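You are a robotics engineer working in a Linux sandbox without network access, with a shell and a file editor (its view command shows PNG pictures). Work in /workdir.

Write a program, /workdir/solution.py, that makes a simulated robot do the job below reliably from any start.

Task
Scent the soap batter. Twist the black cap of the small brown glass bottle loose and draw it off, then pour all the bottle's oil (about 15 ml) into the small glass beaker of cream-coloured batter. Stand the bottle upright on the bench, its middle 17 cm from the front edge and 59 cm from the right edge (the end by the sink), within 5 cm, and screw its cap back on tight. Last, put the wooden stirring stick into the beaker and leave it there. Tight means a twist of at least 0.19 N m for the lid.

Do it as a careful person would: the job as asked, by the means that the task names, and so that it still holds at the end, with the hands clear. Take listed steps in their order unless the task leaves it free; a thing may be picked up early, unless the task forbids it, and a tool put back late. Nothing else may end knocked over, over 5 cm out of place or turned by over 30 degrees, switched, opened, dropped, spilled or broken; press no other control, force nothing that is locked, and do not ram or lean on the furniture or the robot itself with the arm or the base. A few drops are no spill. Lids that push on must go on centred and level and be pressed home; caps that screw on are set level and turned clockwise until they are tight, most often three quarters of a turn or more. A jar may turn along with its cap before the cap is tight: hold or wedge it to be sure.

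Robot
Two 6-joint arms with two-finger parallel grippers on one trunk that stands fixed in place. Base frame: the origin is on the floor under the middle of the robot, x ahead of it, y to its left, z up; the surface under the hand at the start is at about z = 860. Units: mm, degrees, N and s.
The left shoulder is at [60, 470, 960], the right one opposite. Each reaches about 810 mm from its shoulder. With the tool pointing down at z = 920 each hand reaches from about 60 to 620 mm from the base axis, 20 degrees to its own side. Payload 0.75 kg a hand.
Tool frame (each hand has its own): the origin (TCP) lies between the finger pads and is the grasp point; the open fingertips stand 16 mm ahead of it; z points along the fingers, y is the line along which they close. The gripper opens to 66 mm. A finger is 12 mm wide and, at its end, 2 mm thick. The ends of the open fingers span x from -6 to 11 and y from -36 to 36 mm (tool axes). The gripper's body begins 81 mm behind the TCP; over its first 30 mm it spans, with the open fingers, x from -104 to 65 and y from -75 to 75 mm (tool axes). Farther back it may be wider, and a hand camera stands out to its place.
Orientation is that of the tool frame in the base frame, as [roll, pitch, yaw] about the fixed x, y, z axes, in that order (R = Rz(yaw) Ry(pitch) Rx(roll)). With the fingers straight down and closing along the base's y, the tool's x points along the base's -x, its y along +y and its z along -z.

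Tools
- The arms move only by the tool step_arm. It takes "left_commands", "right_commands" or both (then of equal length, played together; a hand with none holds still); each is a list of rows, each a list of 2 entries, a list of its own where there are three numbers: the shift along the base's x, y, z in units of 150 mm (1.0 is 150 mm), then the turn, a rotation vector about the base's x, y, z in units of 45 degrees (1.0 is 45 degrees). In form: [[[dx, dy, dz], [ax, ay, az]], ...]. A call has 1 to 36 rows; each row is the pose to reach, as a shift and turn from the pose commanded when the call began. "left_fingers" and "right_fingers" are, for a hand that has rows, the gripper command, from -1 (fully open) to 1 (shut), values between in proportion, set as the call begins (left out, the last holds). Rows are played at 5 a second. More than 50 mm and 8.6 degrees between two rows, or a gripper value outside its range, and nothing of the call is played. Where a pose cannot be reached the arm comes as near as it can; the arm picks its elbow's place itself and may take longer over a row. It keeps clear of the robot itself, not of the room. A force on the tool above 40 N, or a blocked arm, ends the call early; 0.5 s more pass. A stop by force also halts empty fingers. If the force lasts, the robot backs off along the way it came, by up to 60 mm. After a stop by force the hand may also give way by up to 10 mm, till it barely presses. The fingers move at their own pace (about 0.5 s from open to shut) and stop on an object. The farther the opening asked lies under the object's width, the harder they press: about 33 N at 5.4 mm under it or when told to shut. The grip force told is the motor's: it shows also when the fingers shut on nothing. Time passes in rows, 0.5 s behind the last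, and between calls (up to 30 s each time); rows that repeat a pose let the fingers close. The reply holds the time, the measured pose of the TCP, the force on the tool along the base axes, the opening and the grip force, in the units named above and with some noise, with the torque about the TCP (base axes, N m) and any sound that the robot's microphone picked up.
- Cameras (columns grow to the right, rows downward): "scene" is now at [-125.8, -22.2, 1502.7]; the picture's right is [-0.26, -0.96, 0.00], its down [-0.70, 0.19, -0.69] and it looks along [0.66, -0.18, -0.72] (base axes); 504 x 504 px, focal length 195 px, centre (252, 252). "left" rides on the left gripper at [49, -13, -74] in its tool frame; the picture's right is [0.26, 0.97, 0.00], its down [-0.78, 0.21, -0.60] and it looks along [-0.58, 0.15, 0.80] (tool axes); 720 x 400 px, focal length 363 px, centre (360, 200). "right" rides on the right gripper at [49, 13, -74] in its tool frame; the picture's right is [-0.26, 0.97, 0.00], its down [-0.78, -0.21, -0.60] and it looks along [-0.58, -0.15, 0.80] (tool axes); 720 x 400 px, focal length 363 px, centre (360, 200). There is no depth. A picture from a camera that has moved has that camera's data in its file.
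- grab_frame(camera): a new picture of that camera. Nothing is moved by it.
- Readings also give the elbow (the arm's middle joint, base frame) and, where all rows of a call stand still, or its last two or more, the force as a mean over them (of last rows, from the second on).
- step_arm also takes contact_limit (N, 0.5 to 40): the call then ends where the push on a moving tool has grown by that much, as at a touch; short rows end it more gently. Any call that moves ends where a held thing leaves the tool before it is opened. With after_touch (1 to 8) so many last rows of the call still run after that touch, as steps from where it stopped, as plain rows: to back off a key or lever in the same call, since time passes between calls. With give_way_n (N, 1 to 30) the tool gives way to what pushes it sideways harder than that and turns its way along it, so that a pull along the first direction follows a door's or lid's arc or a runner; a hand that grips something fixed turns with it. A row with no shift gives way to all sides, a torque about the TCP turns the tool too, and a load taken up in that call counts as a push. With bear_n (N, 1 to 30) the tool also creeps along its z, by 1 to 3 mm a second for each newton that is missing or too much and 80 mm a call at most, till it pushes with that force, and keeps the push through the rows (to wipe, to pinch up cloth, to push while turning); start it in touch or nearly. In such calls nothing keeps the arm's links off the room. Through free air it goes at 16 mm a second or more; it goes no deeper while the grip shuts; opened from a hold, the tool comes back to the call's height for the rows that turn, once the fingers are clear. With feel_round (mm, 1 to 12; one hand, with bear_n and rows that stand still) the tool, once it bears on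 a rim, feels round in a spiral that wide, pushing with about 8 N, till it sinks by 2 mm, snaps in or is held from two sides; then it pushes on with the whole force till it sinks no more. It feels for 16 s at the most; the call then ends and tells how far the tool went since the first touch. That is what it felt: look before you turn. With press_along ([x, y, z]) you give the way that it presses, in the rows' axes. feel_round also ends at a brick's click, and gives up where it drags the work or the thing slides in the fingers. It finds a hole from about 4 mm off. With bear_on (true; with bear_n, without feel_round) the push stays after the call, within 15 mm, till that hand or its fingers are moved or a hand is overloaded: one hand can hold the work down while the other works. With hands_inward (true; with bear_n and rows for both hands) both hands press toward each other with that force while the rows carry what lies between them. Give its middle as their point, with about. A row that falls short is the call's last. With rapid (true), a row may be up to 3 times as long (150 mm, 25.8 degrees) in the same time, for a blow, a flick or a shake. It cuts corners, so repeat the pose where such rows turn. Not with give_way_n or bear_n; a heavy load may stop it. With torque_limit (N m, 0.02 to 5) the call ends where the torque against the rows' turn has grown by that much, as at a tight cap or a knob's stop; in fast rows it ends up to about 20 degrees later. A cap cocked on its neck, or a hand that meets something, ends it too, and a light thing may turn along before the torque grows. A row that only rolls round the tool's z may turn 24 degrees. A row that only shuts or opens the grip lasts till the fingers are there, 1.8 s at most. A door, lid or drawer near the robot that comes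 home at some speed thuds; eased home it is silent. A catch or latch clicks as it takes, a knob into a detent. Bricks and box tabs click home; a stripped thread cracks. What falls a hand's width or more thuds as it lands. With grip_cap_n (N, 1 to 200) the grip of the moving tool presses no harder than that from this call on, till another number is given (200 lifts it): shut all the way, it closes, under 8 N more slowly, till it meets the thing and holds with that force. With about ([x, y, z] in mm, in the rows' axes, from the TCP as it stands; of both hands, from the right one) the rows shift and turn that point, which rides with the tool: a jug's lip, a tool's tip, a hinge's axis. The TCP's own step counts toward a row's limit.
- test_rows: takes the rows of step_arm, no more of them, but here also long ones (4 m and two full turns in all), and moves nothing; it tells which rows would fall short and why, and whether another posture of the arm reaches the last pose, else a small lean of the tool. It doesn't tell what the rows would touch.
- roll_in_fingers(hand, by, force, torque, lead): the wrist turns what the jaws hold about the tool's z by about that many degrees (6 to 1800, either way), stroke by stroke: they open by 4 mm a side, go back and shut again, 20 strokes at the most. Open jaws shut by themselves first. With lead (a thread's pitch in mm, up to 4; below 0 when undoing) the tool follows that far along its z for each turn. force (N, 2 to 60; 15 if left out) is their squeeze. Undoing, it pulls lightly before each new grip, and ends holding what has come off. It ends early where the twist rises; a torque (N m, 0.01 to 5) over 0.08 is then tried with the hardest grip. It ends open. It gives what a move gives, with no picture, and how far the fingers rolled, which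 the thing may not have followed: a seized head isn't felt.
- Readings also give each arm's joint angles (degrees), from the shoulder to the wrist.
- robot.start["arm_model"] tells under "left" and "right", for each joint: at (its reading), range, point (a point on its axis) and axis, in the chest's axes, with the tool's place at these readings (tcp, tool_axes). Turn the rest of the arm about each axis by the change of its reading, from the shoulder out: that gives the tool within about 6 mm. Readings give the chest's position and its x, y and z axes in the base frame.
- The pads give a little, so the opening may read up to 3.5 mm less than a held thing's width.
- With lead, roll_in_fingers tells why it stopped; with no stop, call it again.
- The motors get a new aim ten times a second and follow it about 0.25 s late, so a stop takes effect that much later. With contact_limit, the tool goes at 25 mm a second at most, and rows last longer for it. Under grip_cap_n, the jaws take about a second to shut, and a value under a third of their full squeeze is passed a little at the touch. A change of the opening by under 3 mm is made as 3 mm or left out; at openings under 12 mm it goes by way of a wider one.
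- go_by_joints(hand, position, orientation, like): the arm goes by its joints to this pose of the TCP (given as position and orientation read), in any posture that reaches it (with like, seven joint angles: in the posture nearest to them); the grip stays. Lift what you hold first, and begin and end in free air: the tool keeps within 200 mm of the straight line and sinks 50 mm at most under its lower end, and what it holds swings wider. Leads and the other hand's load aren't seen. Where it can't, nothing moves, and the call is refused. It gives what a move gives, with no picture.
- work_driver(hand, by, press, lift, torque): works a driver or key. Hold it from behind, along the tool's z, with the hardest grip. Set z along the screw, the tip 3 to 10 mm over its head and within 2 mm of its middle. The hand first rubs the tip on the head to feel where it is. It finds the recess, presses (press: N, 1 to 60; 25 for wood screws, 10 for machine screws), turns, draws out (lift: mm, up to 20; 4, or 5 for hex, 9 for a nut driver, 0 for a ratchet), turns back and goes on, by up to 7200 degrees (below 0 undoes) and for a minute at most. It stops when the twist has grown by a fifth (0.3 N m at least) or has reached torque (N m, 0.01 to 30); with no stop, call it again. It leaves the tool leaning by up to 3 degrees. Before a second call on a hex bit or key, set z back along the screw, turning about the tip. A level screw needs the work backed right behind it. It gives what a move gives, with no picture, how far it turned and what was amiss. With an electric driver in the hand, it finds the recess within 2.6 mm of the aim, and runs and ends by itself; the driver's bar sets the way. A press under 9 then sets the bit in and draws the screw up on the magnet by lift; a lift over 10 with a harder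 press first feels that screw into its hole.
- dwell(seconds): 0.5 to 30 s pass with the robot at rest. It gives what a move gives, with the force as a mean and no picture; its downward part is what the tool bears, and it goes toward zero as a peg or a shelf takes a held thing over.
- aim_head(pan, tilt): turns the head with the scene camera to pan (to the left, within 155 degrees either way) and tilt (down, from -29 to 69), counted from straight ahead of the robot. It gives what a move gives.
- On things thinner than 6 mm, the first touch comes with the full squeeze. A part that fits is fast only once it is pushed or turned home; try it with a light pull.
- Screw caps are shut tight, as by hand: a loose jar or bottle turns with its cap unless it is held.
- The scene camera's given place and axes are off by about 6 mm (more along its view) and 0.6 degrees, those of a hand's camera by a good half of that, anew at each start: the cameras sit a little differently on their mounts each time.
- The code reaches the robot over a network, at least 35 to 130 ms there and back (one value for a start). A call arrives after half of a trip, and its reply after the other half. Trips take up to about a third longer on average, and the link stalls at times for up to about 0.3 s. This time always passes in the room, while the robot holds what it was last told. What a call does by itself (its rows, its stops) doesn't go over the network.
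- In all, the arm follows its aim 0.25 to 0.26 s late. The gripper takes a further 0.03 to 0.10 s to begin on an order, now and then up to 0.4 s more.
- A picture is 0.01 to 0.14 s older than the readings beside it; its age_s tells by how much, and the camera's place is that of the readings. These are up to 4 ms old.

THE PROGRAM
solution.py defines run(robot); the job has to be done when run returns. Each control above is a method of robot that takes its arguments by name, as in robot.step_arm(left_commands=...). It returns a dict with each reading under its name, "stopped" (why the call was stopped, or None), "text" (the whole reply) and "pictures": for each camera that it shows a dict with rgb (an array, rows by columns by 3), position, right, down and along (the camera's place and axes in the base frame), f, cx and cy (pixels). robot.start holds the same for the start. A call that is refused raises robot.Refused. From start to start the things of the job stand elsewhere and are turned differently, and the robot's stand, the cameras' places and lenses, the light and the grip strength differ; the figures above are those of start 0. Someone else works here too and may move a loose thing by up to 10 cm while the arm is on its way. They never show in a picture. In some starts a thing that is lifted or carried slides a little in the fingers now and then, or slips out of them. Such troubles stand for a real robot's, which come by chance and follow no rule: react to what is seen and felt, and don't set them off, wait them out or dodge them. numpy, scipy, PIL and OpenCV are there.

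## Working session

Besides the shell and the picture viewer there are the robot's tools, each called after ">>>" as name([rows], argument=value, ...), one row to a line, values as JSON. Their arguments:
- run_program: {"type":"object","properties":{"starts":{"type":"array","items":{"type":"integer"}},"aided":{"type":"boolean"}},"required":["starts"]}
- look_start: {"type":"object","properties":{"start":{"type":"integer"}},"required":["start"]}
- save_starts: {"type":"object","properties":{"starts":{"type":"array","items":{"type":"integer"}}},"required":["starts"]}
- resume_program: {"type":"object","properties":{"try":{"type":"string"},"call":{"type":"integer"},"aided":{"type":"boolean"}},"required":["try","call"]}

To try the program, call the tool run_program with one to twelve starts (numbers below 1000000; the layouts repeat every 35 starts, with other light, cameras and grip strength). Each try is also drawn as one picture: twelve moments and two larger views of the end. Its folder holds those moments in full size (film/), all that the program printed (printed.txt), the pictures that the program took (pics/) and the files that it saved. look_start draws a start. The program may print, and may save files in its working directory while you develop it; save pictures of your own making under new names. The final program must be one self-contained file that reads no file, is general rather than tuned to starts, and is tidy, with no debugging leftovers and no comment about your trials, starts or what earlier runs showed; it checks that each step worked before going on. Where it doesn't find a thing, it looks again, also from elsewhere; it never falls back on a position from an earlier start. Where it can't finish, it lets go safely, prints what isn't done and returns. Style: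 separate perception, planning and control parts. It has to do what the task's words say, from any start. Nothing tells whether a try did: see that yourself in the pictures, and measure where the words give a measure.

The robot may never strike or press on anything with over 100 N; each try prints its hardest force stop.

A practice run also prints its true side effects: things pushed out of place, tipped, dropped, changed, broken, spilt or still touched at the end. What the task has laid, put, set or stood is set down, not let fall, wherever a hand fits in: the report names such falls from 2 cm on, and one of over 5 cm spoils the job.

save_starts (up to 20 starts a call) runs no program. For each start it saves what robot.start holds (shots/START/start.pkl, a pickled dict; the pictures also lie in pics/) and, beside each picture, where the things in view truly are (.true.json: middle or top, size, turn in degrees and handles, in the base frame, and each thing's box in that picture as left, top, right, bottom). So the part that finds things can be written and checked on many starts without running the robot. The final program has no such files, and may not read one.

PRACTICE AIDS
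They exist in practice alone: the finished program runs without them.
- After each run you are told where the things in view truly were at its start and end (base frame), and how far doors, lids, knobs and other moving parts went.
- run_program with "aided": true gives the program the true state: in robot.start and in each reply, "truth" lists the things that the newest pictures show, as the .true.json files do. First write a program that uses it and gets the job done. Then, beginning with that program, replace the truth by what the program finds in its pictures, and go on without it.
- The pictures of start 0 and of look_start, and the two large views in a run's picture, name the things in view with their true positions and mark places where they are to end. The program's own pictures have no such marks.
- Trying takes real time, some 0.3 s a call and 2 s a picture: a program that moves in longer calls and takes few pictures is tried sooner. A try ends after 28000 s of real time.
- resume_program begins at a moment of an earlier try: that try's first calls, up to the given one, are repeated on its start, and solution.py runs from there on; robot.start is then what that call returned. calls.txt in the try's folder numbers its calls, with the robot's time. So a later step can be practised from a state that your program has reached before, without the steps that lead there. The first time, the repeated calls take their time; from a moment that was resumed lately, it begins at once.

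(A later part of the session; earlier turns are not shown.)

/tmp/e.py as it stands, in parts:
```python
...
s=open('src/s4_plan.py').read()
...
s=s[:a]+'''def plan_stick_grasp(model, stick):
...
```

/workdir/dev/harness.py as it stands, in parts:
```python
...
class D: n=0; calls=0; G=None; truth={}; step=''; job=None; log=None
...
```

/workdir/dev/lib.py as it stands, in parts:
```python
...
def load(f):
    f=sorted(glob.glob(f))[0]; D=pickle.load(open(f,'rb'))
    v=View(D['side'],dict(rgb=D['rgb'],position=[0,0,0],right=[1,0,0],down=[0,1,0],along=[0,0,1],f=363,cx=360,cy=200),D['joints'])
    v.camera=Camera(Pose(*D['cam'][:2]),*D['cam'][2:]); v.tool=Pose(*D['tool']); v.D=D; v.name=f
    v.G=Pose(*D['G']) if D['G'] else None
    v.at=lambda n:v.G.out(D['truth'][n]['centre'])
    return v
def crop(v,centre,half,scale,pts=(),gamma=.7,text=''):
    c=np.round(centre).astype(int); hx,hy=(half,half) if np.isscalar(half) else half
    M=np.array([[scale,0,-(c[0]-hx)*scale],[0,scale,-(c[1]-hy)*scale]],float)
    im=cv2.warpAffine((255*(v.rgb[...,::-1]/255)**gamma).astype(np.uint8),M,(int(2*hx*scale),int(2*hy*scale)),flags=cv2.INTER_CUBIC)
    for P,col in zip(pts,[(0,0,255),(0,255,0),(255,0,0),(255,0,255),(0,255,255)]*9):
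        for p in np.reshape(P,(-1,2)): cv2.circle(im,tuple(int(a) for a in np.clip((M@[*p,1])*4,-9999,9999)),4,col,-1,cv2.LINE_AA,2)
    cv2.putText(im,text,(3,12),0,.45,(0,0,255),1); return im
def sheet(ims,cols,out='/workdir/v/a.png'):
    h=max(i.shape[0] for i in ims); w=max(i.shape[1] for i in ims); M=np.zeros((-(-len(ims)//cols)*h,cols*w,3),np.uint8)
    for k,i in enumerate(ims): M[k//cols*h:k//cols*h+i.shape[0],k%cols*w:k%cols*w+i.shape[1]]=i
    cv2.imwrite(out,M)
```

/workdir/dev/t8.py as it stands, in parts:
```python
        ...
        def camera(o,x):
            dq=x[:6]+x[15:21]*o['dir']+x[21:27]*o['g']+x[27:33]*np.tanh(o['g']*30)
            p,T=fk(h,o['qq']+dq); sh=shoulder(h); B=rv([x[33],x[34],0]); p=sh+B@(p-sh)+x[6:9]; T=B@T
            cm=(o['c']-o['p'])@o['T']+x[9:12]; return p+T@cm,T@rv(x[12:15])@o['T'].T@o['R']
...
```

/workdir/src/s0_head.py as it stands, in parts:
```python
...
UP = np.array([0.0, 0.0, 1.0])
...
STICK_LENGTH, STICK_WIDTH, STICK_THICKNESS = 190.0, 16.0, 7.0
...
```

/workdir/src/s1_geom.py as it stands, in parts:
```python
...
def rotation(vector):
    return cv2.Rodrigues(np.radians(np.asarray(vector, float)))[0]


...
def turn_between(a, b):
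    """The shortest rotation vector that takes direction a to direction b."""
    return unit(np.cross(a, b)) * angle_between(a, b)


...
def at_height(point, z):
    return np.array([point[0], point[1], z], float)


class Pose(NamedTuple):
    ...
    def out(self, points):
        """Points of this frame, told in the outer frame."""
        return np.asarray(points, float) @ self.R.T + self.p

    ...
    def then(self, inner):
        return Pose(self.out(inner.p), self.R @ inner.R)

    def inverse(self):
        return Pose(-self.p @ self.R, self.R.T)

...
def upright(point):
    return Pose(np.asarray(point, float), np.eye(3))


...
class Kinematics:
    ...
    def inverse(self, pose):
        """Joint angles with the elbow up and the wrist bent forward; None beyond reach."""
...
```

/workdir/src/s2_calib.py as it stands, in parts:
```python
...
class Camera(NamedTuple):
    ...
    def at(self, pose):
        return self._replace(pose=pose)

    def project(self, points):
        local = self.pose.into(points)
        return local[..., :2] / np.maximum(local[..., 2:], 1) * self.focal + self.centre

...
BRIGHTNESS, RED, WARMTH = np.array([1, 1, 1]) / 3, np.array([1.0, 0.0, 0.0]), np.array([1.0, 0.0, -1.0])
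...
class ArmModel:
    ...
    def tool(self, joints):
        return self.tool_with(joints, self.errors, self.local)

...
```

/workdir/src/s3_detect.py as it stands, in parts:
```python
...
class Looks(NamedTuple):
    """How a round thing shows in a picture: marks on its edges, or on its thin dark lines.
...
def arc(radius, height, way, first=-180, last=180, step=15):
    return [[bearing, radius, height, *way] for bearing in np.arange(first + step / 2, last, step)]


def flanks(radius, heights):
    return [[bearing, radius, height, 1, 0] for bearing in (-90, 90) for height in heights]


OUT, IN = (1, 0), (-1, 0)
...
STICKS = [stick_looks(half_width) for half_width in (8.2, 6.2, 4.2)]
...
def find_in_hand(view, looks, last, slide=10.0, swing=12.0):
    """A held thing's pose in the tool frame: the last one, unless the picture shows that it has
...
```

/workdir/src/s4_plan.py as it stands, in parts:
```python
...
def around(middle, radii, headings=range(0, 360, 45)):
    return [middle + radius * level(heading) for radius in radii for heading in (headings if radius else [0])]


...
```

>>> run_program(starts=[1079,1081,1082,1083,1084,70015,70017,70030], aided=true)

```text
start 1079: the program ran to its end; ended at 526 s after 233 calls; force stops 0; side effects: none; picture: runs/031_start1079/film.png
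truly, at the start (base frame, mm): oil dropper bottle middle [330.0, 140.0, 900.0], turned -60.0 degrees; batter beaker middle [445.0, -35.0, 907.0], turned 9.0 degrees; soap bench top [675.0, 550.0, 860.0], turned -90.0 degrees; stirring stick middle [720.0, -280.0, 959.0], turned -90.0 degrees; lid middle [330.0, 140.0, 934.0], turned -60.0 degrees; soap mould middle [525.0, -150.0, 878.0], turned -90.0 degrees; kitchen scale tare button middle [524.0, 95.0, 879.0], slid to -0.0 (shut 0.0, open 2.0); rubber stamp middle [520.0, -280.0, 899.0], turned -90.0 degrees
truly, at the end (base frame, mm): oil dropper bottle middle [368.0, 77.0, 900.0], turned -46.0 degrees; batter beaker middle [445.0, -35.0, 907.0], turned 9.0 degrees; soap bench top [675.0, 550.0, 860.0], turned -90.0 degrees; stirring stick middle [451.0, -56.0, 953.0], turned -87.0 degrees; rubber stamp middle [520.0, -280.0, 899.0], turned -90.0 degrees; soap mould middle [525.0, -150.0, 878.0], turned -90.0 degrees; batch card middle [530.0, -420.0, 860.0], turned -87.0 degrees; lid middle [368.0, 77.0, 935.0], turned 24.0 degrees; fresh calendula soap bar middle [520.0, 375.0, 872.0], turned -96.0 degrees; soap mould middle [630.0, -190.0, 878.0], turned -90.0 degrees; press lever middle [648.0, 430.0, 1174.0], turned to -0.0 degrees (shut 0.0, open 90.0); fresh lavender soap bar middle [525.0, 500.0, 872.0], turned -86.0 degrees; press ram middle [660.0, 470.0, 1034.0], slid to -0.0 (shut 0.0, open 38.0); tool pot middle [720.0, -280.0, 905.0], turned -90.0 degrees; fresh juniper soap bar middle [625.0, 310.0, 872.0], turned -5.0 degrees; kitchen scale tare button middle [524.0, 95.0, 879.0], slid to -0.0 (shut 0.0, open 2.0)
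truly, parts that move: kitchen scale tare button slides from 0 (shut) to 2 (open) mm: -0 at the start, -0 to -0 on the way, -0 at the end; pink pigment pump slides from 0 (shut) to 13 (open) mm: -0 at the start, -0 to -0 on the way, -0 at the end; press ram slides from 0 (shut) to 38 (open) mm: -0 at the start, -0 to -0 on the way, -0 at the end; stirrer plate stir dial turns from 0 (shut) to 180 (open) degrees: 0 at the start, 0 to 0 on the way, 0 at the end; left hot plate heat dial turns from 210 (shut) to 0 (open) degrees: 210 at the start, 210 to 210 on the way, 210 at the end; right hot plate heat dial turns from 210 (shut) to 0 (open) degrees: 210 at the start, 210 to 210 on the way, 210 at the end; press lever turns from 0 (shut) to 90 (open) degrees: -0 at the start, -0 to -0 on the way, -0 at the end
SLID stand_bottle 109 learnt [ 0.9 -0.  -0.4] 1.8
set on in 12 calls, off [0.5 1.2]
tight 270.0 0.39 60.0
The job is done.
cpu 55 calls 233

start 1081: the program ran to its end; ended at 531 s after 229 calls; force stops 0; side effects: none; picture: runs/031_start1081/film.png
truly, at the start (base frame, mm): oil dropper bottle middle [330.0, 140.0, 900.0], turned -60.0 degrees; batter beaker middle [433.0, -94.0, 907.0], turned 75.0 degrees; soap bench top [675.0, 550.0, 860.0], turned -90.0 degrees; stirring stick middle [720.0, -280.0, 959.0], turned -90.0 degrees; lid middle [330.0, 140.0, 934.0], turned -60.0 degrees; kitchen scale tare button middle [524.0, 95.0, 879.0], slid to -0.0 (shut 0.0, open 2.0); soap mould middle [525.0, -150.0, 878.0], turned -90.0 degrees; rubber stamp middle [520.0, -280.0, 899.0], turned -90.0 degrees; kitchen scale middle [610.0, 150.0, 869.0], turned -90.0 degrees
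truly, at the end (base frame, mm): oil dropper bottle middle [368.0, 73.0, 900.0], turned -60.0 degrees; batter beaker middle [433.0, -94.0, 907.0], turned 75.0 degrees; soap bench top [675.0, 550.0, 860.0], turned -90.0 degrees; stirring stick middle [436.0, -114.0, 952.0], turned -78.0 degrees; rubber stamp middle [520.0, -280.0, 899.0], turned -90.0 degrees; soap mould middle [525.0, -150.0, 878.0], turned -90.0 degrees; batch card middle [530.0, -420.0, 860.0], turned -87.0 degrees; lid middle [368.0, 73.0, 935.0], turned 18.0 degrees; fresh calendula soap bar middle [520.0, 375.0, 872.0], turned -96.0 degrees; soap mould middle [630.0, -190.0, 878.0], turned -90.0 degrees; press lever middle [648.0, 430.0, 1174.0], turned to -0.0 degrees (shut 0.0, open 90.0); fresh lavender soap bar middle [525.0, 500.0, 872.0], turned -86.0 degrees; press ram middle [660.0, 470.0, 1034.0], slid to -0.0 (shut 0.0, open 38.0); tool pot middle [720.0, -280.0, 905.0], turned -90.0 degrees; fresh juniper soap bar middle [625.0, 310.0, 872.0], turned -5.0 degrees; kitchen scale tare button middle [524.0, 95.0, 879.0], slid to -0.0 (shut 0.0, open 2.0)
truly, parts that move: kitchen scale tare button slides from 0 (shut) to 2 (open) mm: -0 at the start, -0 to -0 on the way, -0 at the end; pink pigment pump slides from 0 (shut) to 13 (open) mm: -0 at the start, -0 to -0 on the way, -0 at the end; press lever turns from 0 (shut) to 90 (open) degrees: -0 at the start, -0 to -0 on the way, -0 at the end; press ram slides from 0 (shut) to 38 (open) mm: -0 at the start, -0 to -0 on the way, -0 at the end; stirrer plate stir dial turns from 0 (shut) to 180 (open) degrees: 0 at the start, 0 to 0 on the way, 0 at the end; left hot plate heat dial turns from 210 (shut) to 0 (open) degrees: 210 at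 the start, 210 to 210 on the way, 210 at the end; right hot plate heat dial turns from 210 (shut) to 0 (open) degrees: 210 at the start, 210 to 210 on the way, 210 at the end
set on in 11 calls, off [0.6 0.8]
tight 265.0 0.4 60.0
The job is done.
cpu 55 calls 229

start 1082: the program ran to its end; ended at 546 s after 238 calls; force stops 0; side effects: none; picture: runs/031_start1082/film.png
truly, at the start (base frame, mm): oil dropper bottle middle [330.0, 140.0, 900.0], turned -60.0 degrees; batter beaker middle [419.0, -37.0, 907.0], turned -40.0 degrees; soap bench top [675.0, 550.0, 860.0], turned -90.0 degrees; stirring stick middle [720.0, -280.0, 959.0], turned -90.0 degrees; lid middle [330.0, 140.0, 934.0], turned -60.0 degrees; kitchen scale tare button middle [524.0, 95.0, 879.0], slid to -0.0 (shut 0.0, open 2.0); soap mould middle [525.0, -150.0, 878.0], turned -90.0 degrees; rubber stamp middle [520.0, -280.0, 899.0], turned -90.0 degrees
truly, at the end (base frame, mm): oil dropper bottle middle [362.0, 76.0, 900.0], turned -59.0 degrees; batter beaker middle [419.0, -37.0, 907.0], turned -40.0 degrees; soap bench top [675.0, 550.0, 860.0], turned -90.0 degrees; stirring stick middle [426.0, -59.0, 953.0], turned -88.0 degrees; rubber stamp middle [520.0, -280.0, 899.0], turned -90.0 degrees; soap mould middle [525.0, -150.0, 878.0], turned -90.0 degrees; batch card middle [530.0, -420.0, 860.0], turned -87.0 degrees; lid middle [362.0, 76.0, 935.0], turned 19.0 degrees; fresh calendula soap bar middle [520.0, 375.0, 872.0], turned -96.0 degrees; soap mould middle [630.0, -190.0, 878.0], turned -90.0 degrees; press lever middle [648.0, 430.0, 1174.0], turned to -0.0 degrees (shut 0.0, open 90.0); fresh lavender soap bar middle [525.0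, 500.0, 872.0], turned -86.0 degrees; press ram middle [660.0, 470.0, 1034.0], slid to -0.0 (shut 0.0, open 38.0); tool pot middle [720.0, -280.0, 905.0], turned -90.0 degrees; fresh juniper soap bar middle [625.0, 310.0, 872.0], turned -5.0 degrees; kitchen scale tare button middle [524.0, 95.0, 879.0], slid to -0.0 (shut 0.0, open 2.0)
truly, parts that move: kitchen scale tare button slides from 0 (shut) to 2 (open) mm: -0 at the start, -0 to -0 on the way, -0 at the end; pink pigment pump slides from 0 (shut) to 13 (open) mm: -0 at the start, -0 to -0 on the way, -0 at the end; press lever turns from 0 (shut) to 90 (open) degrees: -0 at the start, -0 to -0 on the way, -0 at the end; press ram slides from 0 (shut) to 38 (open) mm: -0 at the start, -0 to -0 on the way, -0 at the end; stirrer plate stir dial turns from 0 (shut) to 180 (open) degrees: 0 at the start, 0 to 0 on the way, 0 at the end; left hot plate heat dial turns from 210 (shut) to 0 (open) degrees: 210 at the start, 210 to 210 on the way, 210 at the end; right hot plate heat dial turns from 210 (shut) to 0 (open) degrees: 210 at the start, 210 to 210 on the way, 210 at the end
set on in 15 calls, off [0.4 0.4]
tight 265.0 0.38 60.0
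SLID put_stick 215 stick8.2 [ 8.1  0.2 22.1] 9.4
The job is done.
cpu 62 calls 238

start 1083: the program ran to its end; ended at 525 s after 226 calls; force stops 0; side effects: none; picture: runs/031_start1083/film.png
truly, at the start (base frame, mm): oil dropper bottle middle [330.0, 90.0, 900.0], turned -60.0 degrees; batter beaker middle [498.0, -53.0, 907.0], turned 130.0 degrees; soap bench top [675.0, 500.0, 860.0], turned -90.0 degrees; stirring stick middle [720.0, -330.0, 959.0], turned -90.0 degrees; lid middle [330.0, 90.0, 934.0], turned -60.0 degrees; kitchen scale tare button middle [524.0, 45.0, 879.0], slid to -0.0 (shut 0.0, open 2.0); soap mould middle [525.0, -200.0, 878.0], turned -90.0 degrees; rubber stamp middle [520.0, -330.0, 899.0], turned -90.0 degrees; fresh calendula soap bar middle [520.0, 325.0, 872.0], turned -96.0 degrees
truly, at the end (base frame, mm): oil dropper bottle middle [355.0, 43.0, 900.0], turned -48.0 degrees; batter beaker middle [498.0, -53.0, 907.0], turned 130.0 degrees; soap bench top [675.0, 500.0, 860.0], turned -90.0 degrees; stirring stick middle [503.0, -73.0, 952.0], turned -78.0 degrees; rubber stamp middle [520.0, -330.0, 899.0], turned -90.0 degrees; soap mould middle [525.0, -200.0, 878.0], turned -90.0 degrees; lid middle [355.0, 43.0, 935.0], turned -24.0 degrees; fresh calendula soap bar middle [520.0, 325.0, 872.0], turned -96.0 degrees; soap mould middle [630.0, -240.0, 878.0], turned -90.0 degrees; batch card middle [530.0, -470.0, 860.0], turned -87.0 degrees; fresh lavender soap bar middle [525.0, 450.0, 872.0], turned -86.0 degrees; press lever middle [648.0, 380.0, 1174.0], turned to -0.0 degrees (shut 0.0, open 90.0); press ram middle [660.0, 420.0, 1034.0], slid to -0.0 (shut 0.0, open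 38.0); kitchen scale tare button middle [524.0, 45.0, 879.0], slid to -0.0 (shut 0.0, open 2.0); tool pot middle [720.0, -330.0, 905.0], turned -90.0 degrees; fresh juniper soap bar middle [625.0, 260.0, 872.0], turned -5.0 degrees
truly, parts that move: kitchen scale tare button slides from 0 (shut) to 2 (open) mm: -0 at the start, -0 to -0 on the way, -0 at the end; pink pigment pump slides from 0 (shut) to 13 (open) mm: -0 at the start, -0 to -0 on the way, -0 at the end; press ram slides from 0 (shut) to 38 (open) mm: -0 at the start, -0 to -0 on the way, -0 at the end; stirrer plate stir dial turns from 0 (shut) to 180 (open) degrees: 0 at the start, 0 to 0 on the way, 0 at the end; left hot plate heat dial turns from 210 (shut) to 0 (open) degrees: 210 at the start, 210 to 210 on the way, 210 at the end; right hot plate heat dial turns from 210 (shut) to 0 (open) degrees: 210 at the start, 210 to 210 on the way, 210 at the end; press lever turns from 0 (shut) to 90 (open) degrees: -0 at the start, -0 to -0 on the way, -0 at the end
set on in 12 calls, off [0.7 0.1]
tight 295.0 0.37 60.0
SLID put_stick 203 stick8.2 [ 1.7 -0.3  8.2] 1.5
The job is done.
cpu 58 calls 226

start 1084: the program ran to its end; ended at 532 s after 235 calls; force stops 0; side effects: none; picture: runs/031_start1084/film.png
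truly, at the start (base frame, mm): oil dropper bottle middle [330.0, 140.0, 900.0], turned -60.0 degrees; batter beaker middle [542.0, 1.0, 907.0], turned 140.0 degrees; soap bench top [675.0, 550.0, 860.0], turned -90.0 degrees; stirring stick middle [720.0, -280.0, 959.0], turned -90.0 degrees; lid middle [330.0, 140.0, 934.0], turned -60.0 degrees; kitchen scale tare button middle [524.0, 95.0, 879.0], slid to -0.0 (shut 0.0, open 2.0); soap mould middle [525.0, -150.0, 878.0], turned -90.0 degrees; rubber stamp middle [520.0, -280.0, 899.0], turned -90.0 degrees; kitchen scale middle [610.0, 150.0, 869.0], turned -90.0 degrees
truly, at the end (base frame, mm): oil dropper bottle middle [372.0, 75.0, 900.0], turned -60.0 degrees; batter beaker middle [542.0, 1.0, 907.0], turned 140.0 degrees; soap bench top [675.0, 550.0, 860.0], turned -90.0 degrees; stirring stick middle [548.0, -18.0, 952.0], turned -82.0 degrees; rubber stamp middle [520.0, -280.0, 899.0], turned -90.0 degrees; soap mould middle [525.0, -150.0, 878.0], turned -90.0 degrees; batch card middle [530.0, -420.0, 860.0], turned -87.0 degrees; fresh calendula soap bar middle [520.0, 375.0, 872.0], turned -96.0 degrees; lid middle [372.0, 75.0, 935.0], turned 52.0 degrees; soap mould middle [630.0, -190.0, 878.0], turned -90.0 degrees; press lever middle [648.0, 430.0, 1174.0], turned to -0.0 degrees (shut 0.0, open 90.0); fresh lavender soap bar middle [525.0, 500.0, 872.0], turned -86.0 degrees; press ram middle [660.0, 470.0, 1034.0], slid to -0.0 (shut 0.0, open 38.0); tool pot middle [720.0, -280.0, 905.0], turned -90.0 degrees; fresh juniper soap bar middle [625.0, 310.0, 872.0], turned -5.0 degrees; kitchen scale tare button middle [524.0, 95.0, 879.0], slid to -0.0 (shut 0.0, open 2.0)
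truly, parts that move: kitchen scale tare button slides from 0 (shut) to 2 (open) mm: -0 at the start, -0 to -0 on the way, -0 at the end; pink pigment pump slides from 0 (shut) to 13 (open) mm: -0 at the start, -0 to -0 on the way, -0 at the end; press lever turns from 0 (shut) to 90 (open) degrees: -0 at the start, -0 to -0 on the way, -0 at the end; press ram slides from 0 (shut) to 38 (open) mm: -0 at the start, -0 to -0 on the way, -0 at the end; left hot plate heat dial turns from 210 (shut) to 0 (open) degrees: 210 at the start, 210 to 210 on the way, 210 at the end; right hot plate heat dial turns from 210 (shut) to 0 (open) degrees: 210 at the start, 210 to 210 on the way, 210 at the end
SLID pour 98 learnt [-1.7 -0.1  1.4] 0.4
set on in 13 calls, off [-0.2  0.3]
tight 265.0 0.36 60.0
The job is done.
cpu 58 calls 235

start 70015: the program ran to its end; ended at 554 s after 248 calls; force stops 0; side effects: none; picture: runs/031_start70015/film.png
truly, at the start (base frame, mm): oil dropper bottle middle [380.0, 140.0, 900.0], turned -60.0 degrees; batter beaker middle [544.0, -40.0, 907.0], turned 12.0 degrees; soap bench top [725.0, 550.0, 860.0], turned -90.0 degrees; stirring stick middle [770.0, -280.0, 959.0], turned -90.0 degrees; lid middle [380.0, 140.0, 934.0], turned -60.0 degrees; soap mould middle [575.0, -150.0, 878.0], turned -90.0 degrees; kitchen scale tare button middle [574.0, 95.0, 879.0], slid to -0.0 (shut 0.0, open 2.0); rubber stamp middle [570.0, -280.0, 899.0], turned -90.0 degrees
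truly, at the end (base frame, mm): oil dropper bottle middle [405.0, 90.0, 900.0], turned -52.0 degrees; batter beaker middle [544.0, -40.0, 907.0], turned 12.0 degrees; soap bench top [725.0, 550.0, 860.0], turned -90.0 degrees; stirring stick middle [550.0, -61.0, 953.0], turned -70.0 degrees; rubber stamp middle [570.0, -280.0, 899.0], turned -90.0 degrees; soap mould middle [575.0, -150.0, 878.0], turned -90.0 degrees; lid middle [405.0, 90.0, 935.0], turned -4.0 degrees; batch card middle [580.0, -420.0, 860.0], turned -87.0 degrees; fresh calendula soap bar middle [570.0, 375.0, 872.0], turned -96.0 degrees; soap mould middle [680.0, -190.0, 878.0], turned -90.0 degrees; fresh lavender soap bar middle [575.0, 500.0, 872.0], turned -86.0 degrees; press lever middle [698.0, 430.0, 1174.0], turned to -0.0 degrees (shut 0.0, open 90.0); press ram middle [710.0, 470.0, 1034.0], slid to -0.0 (shut 0.0, open 38.0)
truly, parts that move: kitchen scale tare button slides from 0 (shut) to 2 (open) mm: -0 at the start, -0 to -0 on the way, -0 at the end; pink pigment pump slides from 0 (shut) to 13 (open) mm: -0 at the start, -0 to -0 on the way, -0 at the end; press lever turns from 0 (shut) to 90 (open) degrees: -0 at the start, -0 to -0 on the way, -0 at the end; press ram slides from 0 (shut) to 38 (open) mm: -0 at the start, -0 to -0 on the way, -0 at the end; stirrer plate stir dial turns from 0 (shut) to 180 (open) degrees: 0 at the start, 0 to 0 on the way, 0 at the end; left hot plate heat dial turns from 210 (shut) to 0 (open) degrees: 210 at the start, 210 to 210 on the way, 210 at the end; right hot plate heat dial turns from 210 (shut) to 0 (open) degrees: 210 at the start, 210 to 210 on the way, 210 at the end
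set on in 32 calls, off [0.5 0.7]
tight 270.0 0.42 60.0
SLID put_stick 231 stick8.2 [ -3.4  -0.1 -10.1] 3.3
The job is done.
cpu 58 calls 248

start 70017: the program ran to its end; ended at 521 s after 231 calls; force stops 0; side effects: none; picture: runs/031_start70017/film.png
truly, at the start (base frame, mm): oil dropper bottle middle [380.0, 190.0, 900.0], turned -60.0 degrees; batter beaker middle [481.0, -46.0, 907.0], turned -108.0 degrees; soap bench top [725.0, 600.0, 860.0], turned -90.0 degrees; stirring stick middle [770.0, -230.0, 959.0], turned -90.0 degrees; lid middle [380.0, 190.0, 934.0], turned -60.0 degrees; kitchen scale tare button middle [574.0, 145.0, 879.0], slid to -0.0 (shut 0.0, open 2.0); soap mould middle [575.0, -100.0, 878.0], turned -90.0 degrees; rubber stamp middle [570.0, -230.0, 899.0], turned -90.0 degrees
truly, at the end (base frame, mm): oil dropper bottle middle [422.0, 122.0, 900.0], turned -75.0 degrees; batter beaker middle [481.0, -46.0, 907.0], turned -109.0 degrees; stirring stick middle [485.0, -68.0, 953.0], turned -90.0 degrees; rubber stamp middle [570.0, -230.0, 899.0], turned -90.0 degrees; lid middle [422.0, 122.0, 935.0], turned 22.0 degrees; batch card middle [580.0, -370.0, 860.0], turned -87.0 degrees; soap mould middle [575.0, -100.0, 878.0], turned -90.0 degrees; fresh calendula soap bar middle [570.0, 425.0, 872.0], turned -96.0 degrees; soap mould middle [680.0, -140.0, 878.0], turned -90.0 degrees; kitchen scale tare button middle [574.0, 145.0, 879.0], slid to -0.0 (shut 0.0, open 2.0); press lever middle [698.0, 480.0, 1174.0], turned to -0.0 degrees (shut 0.0, open 90.0); fresh lavender soap bar middle [575.0, 550.0, 872.0], turned -86.0 degrees
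truly, parts that move: kitchen scale tare button slides from 0 (shut) to 2 (open) mm: -0 at the start, -0 to -0 on the way, -0 at the end; pink pigment pump slides from 0 (shut) to 13 (open) mm: -0 at the start, -0 to -0 on the way, -0 at the end; press lever turns from 0 (shut) to 90 (open) degrees: -0 at the start, -0 to -0 on the way, -0 at the end; press ram slides from 0 (shut) to 38 (open) mm: -0 at the start, -0 to -0 on the way, -0 at the end; stirrer plate stir dial turns from 0 (shut) to 180 (open) degrees: 0 at the start, 0 to 0 on the way, 0 at the end; right hot plate heat dial turns from 210 (shut) to 0 (open) degrees: 210 at the start, 210 to 210 on the way, 210 at the end; left hot plate heat dial turns from 210 (shut) to 0 (open) degrees: 210 at the start, 210 to 210 on the way, 210 at the end
SLID stand_bottle 112 learnt [-3.1 -0.1  2.6] 0.6
set on in 14 calls, off [0.1 0.7]
tight 265.0 0.38 60.0
SLID put_stick 208 stick8.2 [-1.2 -0.2  3.1] 0.5
The job is done.
cpu 59 calls 231

start 70030: the program ran to its end; ended at 512 s after 227 calls; force stops 0; side effects: none; picture: runs/031_start70030/film.png
truly, at the start (base frame, mm): oil dropper bottle middle [330.0, 90.0, 900.0], turned -60.0 degrees; batter beaker middle [534.0, -49.0, 907.0], turned -89.0 degrees; soap bench top [675.0, 500.0, 860.0], turned -90.0 degrees; stirring stick middle [720.0, -330.0, 959.0], turned -90.0 degrees; lid middle [330.0, 90.0, 934.0], turned -60.0 degrees; press lever middle [648.0, 380.0, 1174.0], turned to -0.0 degrees (shut 0.0, open 90.0); soap mould middle [525.0, -200.0, 878.0], turned -90.0 degrees; fresh lavender soap bar middle [525.0, 450.0, 872.0], turned -86.0 degrees; rubber stamp middle [520.0, -330.0, 899.0], turned -90.0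 degrees; press ram middle [660.0, 420.0, 1034.0], slid to -0.0 (shut 0.0, open 38.0); fresh calendula soap bar middle [520.0, 325.0, 872.0], turned -96.0 degrees; tar soap bar middle [290.0, 767.0, 900.0], turned -90.0 degrees; tar soap bar middle [286.0, 761.0, 873.0], turned -90.0 degrees; soap flake middle [596.0, 578.0, 861.0], turned 4.0 degrees; soap mould middle [630.0, -240.0, 878.0], turned -90.0 degrees
truly, at the end (base frame, mm): oil dropper bottle middle [347.0, 43.0, 900.0], turned -47.0 degrees; batter beaker middle [534.0, -49.0, 907.0], turned -89.0 degrees; soap bench top [675.0, 500.0, 860.0], turned -90.0 degrees; stirring stick middle [537.0, -72.0, 952.0], turned -74.0 degrees; rubber stamp middle [520.0, -330.0, 899.0], turned -90.0 degrees; soap mould middle [525.0, -200.0, 878.0], turned -90.0 degrees; lid middle [347.0, 43.0, 935.0], turned 16.0 degrees; fresh calendula soap bar middle [520.0, 325.0, 872.0], turned -96.0 degrees; soap mould middle [630.0, -240.0, 878.0], turned -90.0 degrees; batch card middle [530.0, -470.0, 860.0], turned -87.0 degrees; fresh lavender soap bar middle [525.0, 450.0, 872.0], turned -86.0 degrees; press lever middle [648.0, 380.0, 1174.0], turned to -0.0 degrees (shut 0.0, open 90.0); press ram middle [660.0, 420.0, 1034.0], slid to -0.0 (shut 0.0, open 38.0); kitchen scale tare button middle [524.0, 45.0, 879.0], slid to -0.0 (shut 0.0, open 2.0); tool pot middle [720.0, -330.0, 905.0], turned -90.0 degrees; fresh juniper soap bar middle [625.0, 260.0, 872.0], turned -5.0 degrees
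truly, parts that move: press lever turns from 0 (shut) to 90 (open) degrees: -0 at the start, -0 to -0 on the way, -0 at the end; press ram slides from 0 (shut) to 38 (open) mm: -0 at the start, -0 to -0 on the way, -0 at the end; kitchen scale tare button slides from 0 (shut) to 2 (open) mm: -0 at the start, -0 to -0 on the way, -0 at the end; pink pigment pump slides from 0 (shut) to 13 (open) mm: -0 at the start, -0 to -0 on the way, -0 at the end; stirrer plate heat dial turns from 270 (shut) to 0 (open) degrees: 270 at the start, 270 to 270 on the way, 270 at the end; stirrer plate stir dial turns from 0 (shut) to 180 (open) degrees: 0 at the start, 0 to 0 on the way, 0 at the end; left hot plate heat dial turns from 210 (shut) to 0 (open) degrees: 210 at the start, 210 to 210 on the way, 210 at the end; right hot plate heat dial turns from 210 (shut) to 0 (open) degrees: 210 at the start, 210 to 210 on the way, 210 at the end
MOVED look_round 1 tar soap bar [286.0, 761.0, 873.0] [290.0, 767.0, 900.0]
MOVED look_round 1 tar soap bar [290.0, 767.0, 900.0] [286.0, 761.0, 873.0]
MOVED look_round 2 tar soap bar [286.0, 761.0, 873.0] [290.0, 767.0, 900.0]
MOVED look_round 2 tar soap bar [290.0, 767.0, 900.0] [286.0, 761.0, 873.0]
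MOVED look_round 3 tar soap bar [286.0, 761.0, 873.0] [290.0, 767.0, 900.0]
MOVED look_round 3 tar soap bar [290.0, 767.0, 900.0] [286.0, 761.0, 873.0]
MOVED look_round 4 tar soap bar [286.0, 761.0, 873.0] [290.0, 767.0, 900.0]
MOVED look_round 4 tar soap bar [290.0, 767.0, 900.0] [286.0, 761.0, 873.0]
set on in 13 calls, off [0.5 0.7]
tight 270.0 0.38 60.0
The job is done.
cpu 56 calls 227
```

```bash
cd /workdir && for s in 1082 70015; do echo $s; grep -E "loc stick.* 1 r(1|10) |_r_put_stick" runs/031_start$s/log.txt | tail -6 | cut -c1-120; done; cd dev; cat > u26.py <<'E'
from lib import *
ims=[]
for d in sorted(glob.glob('/workdir/runs/03[01]_start*')):
    v=load(sorted(glob.glob(d+'/v*_l_put_stick.pkl'))[-2]); b=at_height(v.at('batter beaker'),860); c=v.camera.project(b+110*UP)
    ring=v.camera.project(np.array(around(b+127*UP,(33,),range(0,360,15))))
    ims.append(crop(v,c,(60,60),1.5,pts=[ring],text=d.split('start')[-1],gamma=1))
sheet(ims,8)
E
python3 u26.py
```

```text
1082
    v045_r_put_stick ties 0 sti[ 719.7 -283.7 1083. ]y-91.0t4
      loc stick8.2 1 r1 f4 m0.49 [ 719.3 -281.6  985.5] [-0.9  0. ] err[-1.8  2.1 -2.5]
      loc stick8.2 1 r10 f4 m0.74 [ 741.1 -284.7  986. ] [-9.4  0.8] err[ 5.9  0.4 -3.3]
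    v047_r_put_stick ties 21 sti[ 420.3  -62.2 1085. ]y-74.0t16
      loc stick8.2 1 r1 f4 m0.72 [419.8 -34.1 987.4] [  3.4 -15. ] err[ 5.1  3.3 -6.1]
      loc stick8.2 1 r10 f4 m0.73 [421.4 -33.6 987. ] [  2.9 -15.1] err[ 6.   3.7 -6.5]
70015
    v045_r_put_stick ties 0 sti[ 769.  -273.9 1076. ]y-90.0t0
      loc stick8.2 1 r1 f4 m0.92 [ 771.1 -273.1  980.2] [-0.3  0.2] err[ 1.8  1.1 -0.8]
      loc stick8.2 1 r10 f4 m0.91 [ 774.8 -273.2  980.5] [-1.6  0.2] err[ 3.1  1.  -0.5]
    v047_r_put_stick ties 0 sti[ 545.9  -59.  1081. ]y-81.0t16
      loc stick8.2 1 r1 f4 m0.77 [543.4 -31.5 988.1] [  1.8 -15.4] err[ 0.4  2.  -1.4]
      loc stick8.2 1 r10 f4 m0.94 [531.4 -33.  987.2] [  5.8 -14.8] err[-4.8  1.5 -2.5]
```

View /workdir/v/a.png

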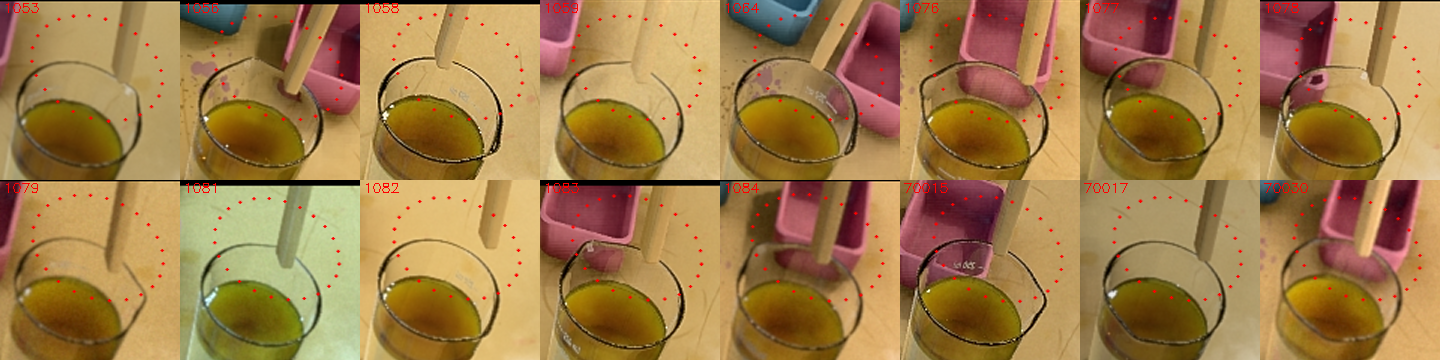

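```bash
cd /workdir/dev; cat > u27.py <<'E'
from lib import *
ims=[]
for d in sorted(glob.glob('/workdir/runs/03[01]_start*'))[1::3][:5]:
  for f in sorted(glob.glob(d+'/v*_r_put_stick.pkl'))[-2:]:
    v=load(f); ims.append(crop(v,(390,200),(130,200),1,text=d.split('start')[-1]+os.path.basename(f)[:4],gamma=.8))
sheet(ims[::2]+ims[1::2],5)
E
python3 u27.py
```

```text
(no output)
```

View /workdir/v/a.png

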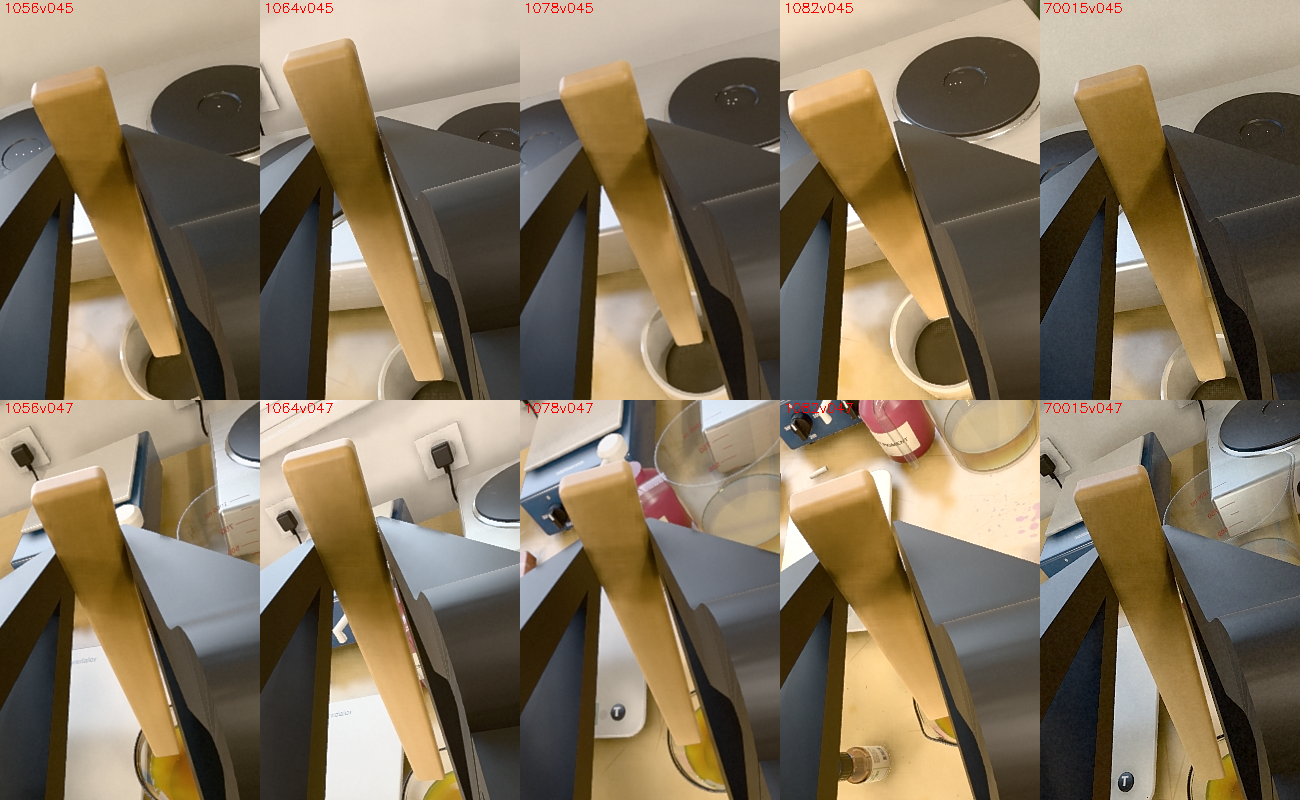

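```bash
cd /workdir/dev; cat > u28.py <<'E'
from lib import *
import re
def held(hw):
    marks=flanks(hw,np.arange(6,STICK_LENGTH,12))+arc(4,STICK_LENGTH,(0.7,0.7),120,240,20)+arc(4,0.5,OUT,-60,60,15)
    return Looks(np.array(marks),STICK_LENGTH,-WARMTH,0.25,0.5)
H=held(8.2)
def nums(s): return np.array([float(x) for x in s.split()])
ims=[]
for d in sorted(glob.glob('/workdir/runs/03[01]_start*'))+sorted(glob.glob('/workdir/runs/027_start*')):
    f1,f2=sorted(glob.glob(d+'/v*_r_put_stick.pkl'))[-2:]; v1,v2=load(f1),load(f2)
    line=open(d+'/log.txt').read().split(os.path.basename(f1)[:-4])[1].split('\n')[1]
    p,a=map(nums,re.findall(r'\[([^]]*)\]',line)[:2]); a=a/57.3; a=np.r_[a,np.sqrt(1-a@a)]
    prior=v1.tool.inverse().then(Pose(p,rotation(turn_between(UP,a))))
    _l=locate; ms=[]
    def locate(*a,**k): r=_l(*a,**k); ms.append(round(r[1],2)); return r
    h1=find_in_hand(v1,H,prior); h2=find_in_hand(v2,H,h1); locate=_l
    w1,w2=v1.tool.then(h1),v2.tool.then(h2)
    print(d.split('start')[-1],*ms,'moved',h1.p-prior.p,h2.p-h1.p,'axis',w1.R[:2,2]*57.3,'t',v1.D['truth']['stirring stick']['tilt'],'err',w1.out(95*UP)-v1.at('stirring stick'),w2.out(95*UP)-v2.at('stirring stick'))
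    v=load(sorted(glob.glob(d+'/v*_l_put_stick.pkl'))[-2]); b=at_height(v.at('batter beaker'),860); c=v.camera.project(b+120*UP)
    ims.append(crop(v,c,(45,45),2,pts=[v.camera.project(w.out(np.arange(0,40,8)[:,None]*UP)) for w in (v2.tool.then(prior),w2)],text=d.split('start')[-1],gamma=1))
sheet(ims,8)
E
python3 u28.py
```

```text
1053 moved [0. 0. 0.] [0. 0. 0.] axis [-4.5 -0.2] t 1 err [ 3.1 -1.9  0.6] [ 4.5 -0.8  0.9]
1056 moved [0. 0. 0.] [0. 0. 0.] axis [-5.5 -1. ] t 1 err [ 5.2 -1.3 -1.6] [5.1 0.6 0.5]
1058 moved [0. 0. 0.] [-16.3   0.7 -27.7] axis [-0.8 -0.2] t 4 err [-3.3  1.3 -1.1] [-19.1  -0.8  -9.8]
1059 moved [0. 0. 0.] [ 1.  -0.5  7.1] axis [1.2 0.1] t 0 err [-0.6  0.2 -0.7] [ 1.6  2.5 -2.2]
1064 moved [0. 0. 0.] [0. 0. 0.] axis [-3.  -0.3] t 0 err [ 3.3  2.6 -0.6] [ 3.1  3.5 -0.5]
1076 moved [0. 0. 0.] [0. 0. 0.] axis [-5.3  0.1] t 0 err [5.6 0.7 0.2] [5.1 1.7 0.8]
1077 moved [ -5.7  -0.1 -10.5] [0. 0. 0.] axis [-0.2  0.3] t 1 err [ 0.8 -1.4 -4.2] [ 0.7  0.4 -3.5]
1078 moved [0. 0. 0.] [0. 0. 0.] axis [-3.9  0. ] t 0 err [ 3.1 -0.3  1. ] [ 3.1  0.4 -0.5]
1079 moved [ -7.8   0.1 -15.3] [-6.6  0.4 -4.4] axis [ 0.4 -0.7] t 1 err [-0.4 -2.  -4. ] [-4.  -1.2 -2.9]
1081 moved [0. 0. 0.] [0. 0. 0.] axis [-3.  -0.4] t 1 err [ 0.5 -1.7 -0.9] [ 0.9 -0.2 -1.4]
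1082 moved [-0.5  0.9  5.6] [0. 0. 0.] axis [-3.1  0.2] t 4 err [-0.5  1.  -5. ] [-0.9  2.3 -6.1]
1083 moved [0. 0. 0.] [0. 0. 0.] axis [0.  0.1] t 1 err [-0.4 -0.2 -0.8] [ 0.1 -0.2  0.1]
1084 moved [0. 0. 0.] [0. 0. 0.] axis [-1.2 -0.1] t 1 err [0.4 0.8 0.8] [1.4 0.6 0.5]
70015 moved [0. 0. 0.] [-3.1  0.3 -7.7] axis [-0.3  0.2] t 0 err [ 1.6  1.1 -0.8] [-2.7  2.  -2.4]
70017 moved [ -6.1  -0.6 -11.7] [0. 0. 0.] axis [ 0.6 -0.5] t 1 err [-1.   2.5 -3.6] [-1.6  2.  -2.9]
70030 moved [0. 0. 0.] [0. 0. 0.] axis [-0.6  0.2] t 0 err [ 0.7 -1.3  0.3] [ 1.4  0.1 -0.2]
36 moved [0. 0. 0.] [0. 0. 0.] axis [  3.3 -15.3] t 17 err [ 4.6  2.  -2.8] [ 3.3  1.7 78.8]
42 moved [0. 0. 0.] [0. 0. 0.] axis [  2.3 -15. ] t 16 err [ 5.6  3.  -1.6] [ 1.2  2.4 75.6]
45 moved [0. 0. 0.] [0. 0. 0.] axis [  3.3 -15.4] t 17 err [ 2.1  0.7 -2.8] [ 4.6  2.3 77.5]
46 moved [ 2.4 -0.   9.2] [0. 0. 0.] axis [ -1.5 -16.1] t 16 err [ 0.9  2.2 -2.5] [ 4.1  3.1 75.1]
47 moved [0. 0. 0.] [0. 0. 0.] axis [  3.2 -15.4] t 16 err [ 0.3 -0.  -2.6] [-2.5 -0.8 75.7]
48 moved [0. 0. 0.] [0. 0. 0.] axis [  3.5 -15. ] t 16 err [ 5.  -0.7  1.1] [ 1.1  1.5 80.8]
51 moved [0. 0. 0.] [0. 0. 0.] axis [  1.9 -15.4] t 16 err [ 1.9  2.8 -0.9] [-7.4 -0.5 74.5]
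53 moved [0. 0. 0.] [0. 0. 0.] axis [  3.6 -15.3] t 16 err [ 6.   1.3 -0.5] [ 3.2  2.4 78.5]
```

View /workdir/v/a.png

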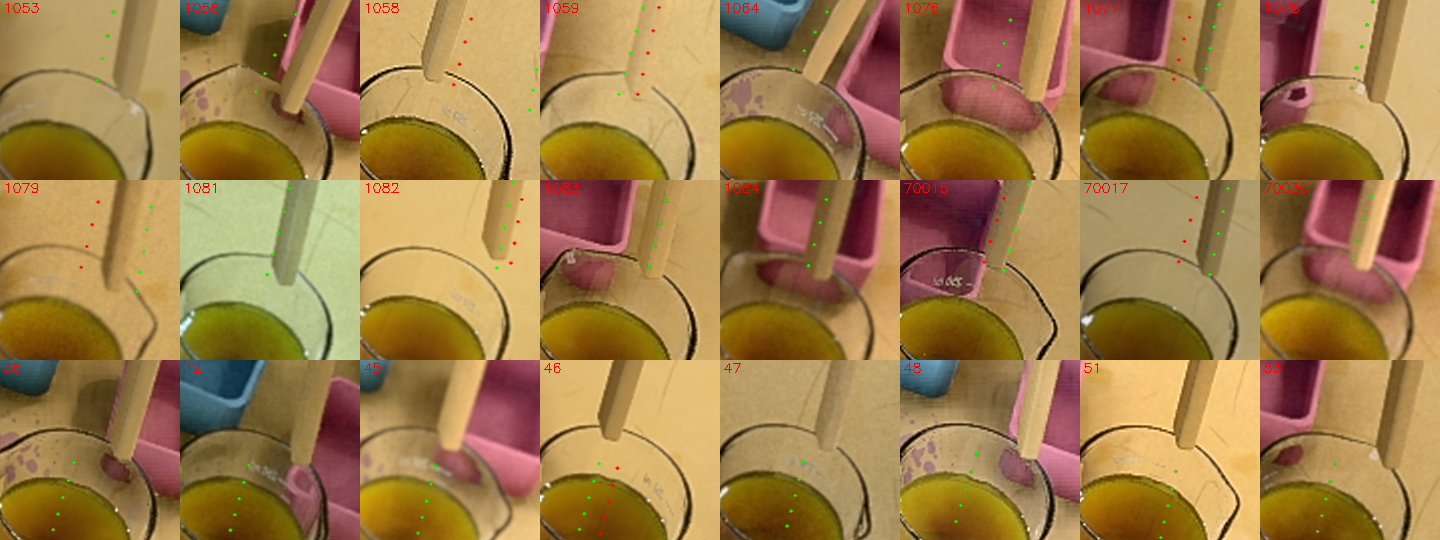

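```bash
cd /workdir/dev; cat > u28.py <<'E'
import lib
from lib import *
import re
def held(hw):
    marks=flanks(hw,np.arange(6,STICK_LENGTH,12))+arc(4,STICK_LENGTH,(0.7,0.7),120,240,20)+arc(4,0.5,OUT,-60,60,10)
    return Looks(np.array(marks),STICK_LENGTH,-WARMTH,0.25,0.5)
H=held(8.2)
def nums(s): return np.array([float(x) for x in s.split()])
_l=lib.locate; ms=[]; ps=[]
def loc(*a,**k): r=_l(*a,**k); ms.append(round(r[1],2)); ps.append(r[0]); return r
lib.locate=loc
ims=[]
for d in sorted(glob.glob('/workdir/runs/03[01]_start*'))+sorted(glob.glob('/workdir/runs/027_start*')):
    fl=sorted(glob.glob(d+'/v*_l_put_stick.pkl'))[-2]; k=int(os.path.basename(fl)[1:4]); v=load(fl)
    v1,v2=load(f'{d}/v{k-1:03d}_*'),load(f'{d}/v{k+1:03d}_*')
    line=open(d+'/log.txt').read().split(os.path.basename(v1.name)[:-4])[1].split('\n')[1]
    p,a=map(nums,re.findall(r'\[([^]]*)\]',line)[:2]); a=a/57.3; a=np.r_[a,np.sqrt(1-a@a)]
    prior=v1.tool.inverse().then(upright(p+165*(a-UP)))
    ms.clear(); ps.clear()
    find_in_hand(v1,H,prior); h1=v1.tool.inverse().then(ps[1]); h2=find_in_hand(v2,STICKS[0],h1)
    w1,w2=v1.tool.then(h1),v2.tool.then(h2)
    print(d.split('start')[-1],*ms,'moved',h1.p-prior.p,h2.p-h1.p,'axis',w1.R[:2,2]*57.3,'t',v1.D['truth']['stirring stick']['tilt'],'err',w1.out(95*UP)-v1.at('stirring stick'))
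    b=at_height(v.at('batter beaker'),860); c=v.camera.project(b+120*UP)
    ims.append(crop(v,c,(45,45),2,pts=[v.camera.project(w.out(np.arange(0,40,8)[:,None]*UP)) for w in (v2.tool.then(prior),v2.tool.then(h1))],text=d.split('start')[-1],gamma=1))
sheet(ims,8)
E
python3 u28.py
```

```text
1053 0.65 0.69 0.86 0.92 moved [-1.8 -0.6  2.5] [0. 0. 0.] axis [ 0.3 -0. ] t 1 err [ 0.  -1.7 -2. ]
1056 0.74 0.74 0.89 0.9 moved [-0.8  0.5  2. ] [0. 0. 0.] axis [-0.6 -0. ] t 1 err [-0.7 -3.1 -3.2]
1058 0.52 0.65 0.58 0.74 moved [-11.1   0.5 -22.7] [ 7.1 -0.2 28.8] axis [ 6.6 -0. ] t 4 err [-18.4   0.5  -4.5]
1059 0.72 0.72 0.82 0.93 moved [-0.9 -0.1 -2.5] [-1.6  0.1  2. ] axis [ 1.1 -0.1] t 0 err [-0.   0.4 -1. ]
1064 0.71 0.71 0.89 0.89 moved [-0.4  0.1  0.2] [0. 0. 0.] axis [-0.1 -0. ] t 0 err [-0.4  2.2 -1.2]
1076 0.64 0.64 0.89 0.95 moved [-1.9 -0.2  0.8] [0. 0. 0.] axis [ 0.7 -0.1] t 0 err [ 0.5  0.9 -2.2]
1077 0.66 0.67 0.96 0.97 moved [-1.2  0.4  3.3] [0. 0. 0.] axis [-0.4  0. ] t 1 err [ 0.5 -1.6 -3.9]
1078 0.59 0.6 0.84 0.89 moved [-0.9 -0.2  2.7] [0. 0. 0.] axis [-0.1  0. ] t 0 err [ 0.5 -0.1 -0.8]
1079 0.51 0.6 0.72 0.87 moved [-3.2 -0.3  1.9] [-0.  -0.1 13.2] axis [ 0.8 -0.1] t 1 err [ 0.4 -2.5 -4.8]
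1081 0.62 0.68 0.68 0.79 moved [-10.4  -0.  -23.3] [ 1.5 -0.1 13.1] axis [ 8.6 -0.7] t 1 err [-14.1  -1.1  -4.9]
1082 0.49 0.66 0.72 0.74 moved [-2.   0.8  9.6] [0. 0. 0.] axis [-2.9  0.3] t 4 err [ 0.4  1.  -7.8]
1083 0.66 0.67 0.92 0.95 moved [-1.5 -0.4  0.1] [0. 0. 0.] axis [ 0.9 -0.2] t 1 err [ 0.7  0.2 -2.2]
1084 0.61 0.6 0.92 0.91 moved [ 0.4 -0.2 -1.1] [0. 0. 0.] axis [ 0.1 -0. ] t 1 err [-1.9  0.9  1.5]
70015 0.68 0.73 0.71 0.93 moved [-0.7  0.2 -4. ] [-1.4  0.2  1.5] axis [1.4 0. ] t 0 err [-0.5  1.1 -0.8]
70017 0.55 0.55 0.83 0.82 moved [-1.7 -0.1  3.7] [0. 0. 0.] axis [-0. -0.] t 1 err [-1.2  1.3 -2.9]
70030 0.67 0.67 0.92 0.93 moved [-0.1 -0.3 -1.1] [0. 0. 0.] axis [ 0.4 -0. ] t 0 err [-0.4 -0.8  0.6]
36 0.64 0.69 0.69 0.94 moved [ 0.7 -0.5  2. ] [-2.5 -0.1  1.5] axis [ 0.3 -0. ] t 1 err [-0.3  0.6 -0.3]
42 0.65 0.65 0.8 0.97 moved [-0.8 -0.1  0.4] [ 0.  -0.3  8.8] axis [ 0.3 -0. ] t 0 err [-0.2  0.9 -0.3]
45 0.72 0.72 0.79 0.87 moved [-0.5  0.1 -3. ] [0. 0. 0.] axis [ 0.8 -0.1] t 0 err [ 1.1  0.6 -0.5]
46 0.65 0.67 0.84 0.92 moved [-1.3 -0.2 -8.5] [0. 0. 0.] axis [ 2.8 -0.3] t 0 err [-2.3  2.3  1.7]
47 0.7 0.72 0.72 0.79 moved [ 1.3 -0.2 -1.1] [0. 0. 0.] axis [0.5 0. ] t 0 err [-0.5  0.1  0.9]
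48 0.62 0.66 0.85 0.98 moved [-1.7 -0.1  1.8] [-3.  -0.2  2.6] axis [ 0.1 -0. ] t 0 err [ 0.7 -1.  -1.8]
51 0.59 0.73 0.83 0.94 moved [-1.9 -0.3 -7.8] [ 6.4 -0.5 11.1] axis [ 1.6 -0. ] t 1 err [ 3.2  1.6 -0.6]
53 0.72 0.77 0.79 0.88 moved [0.1 1.1 0.2] [0. 0. 0.] axis [-0.3  0. ] t 1 err [-1.9 -1.6 -1. ]
```

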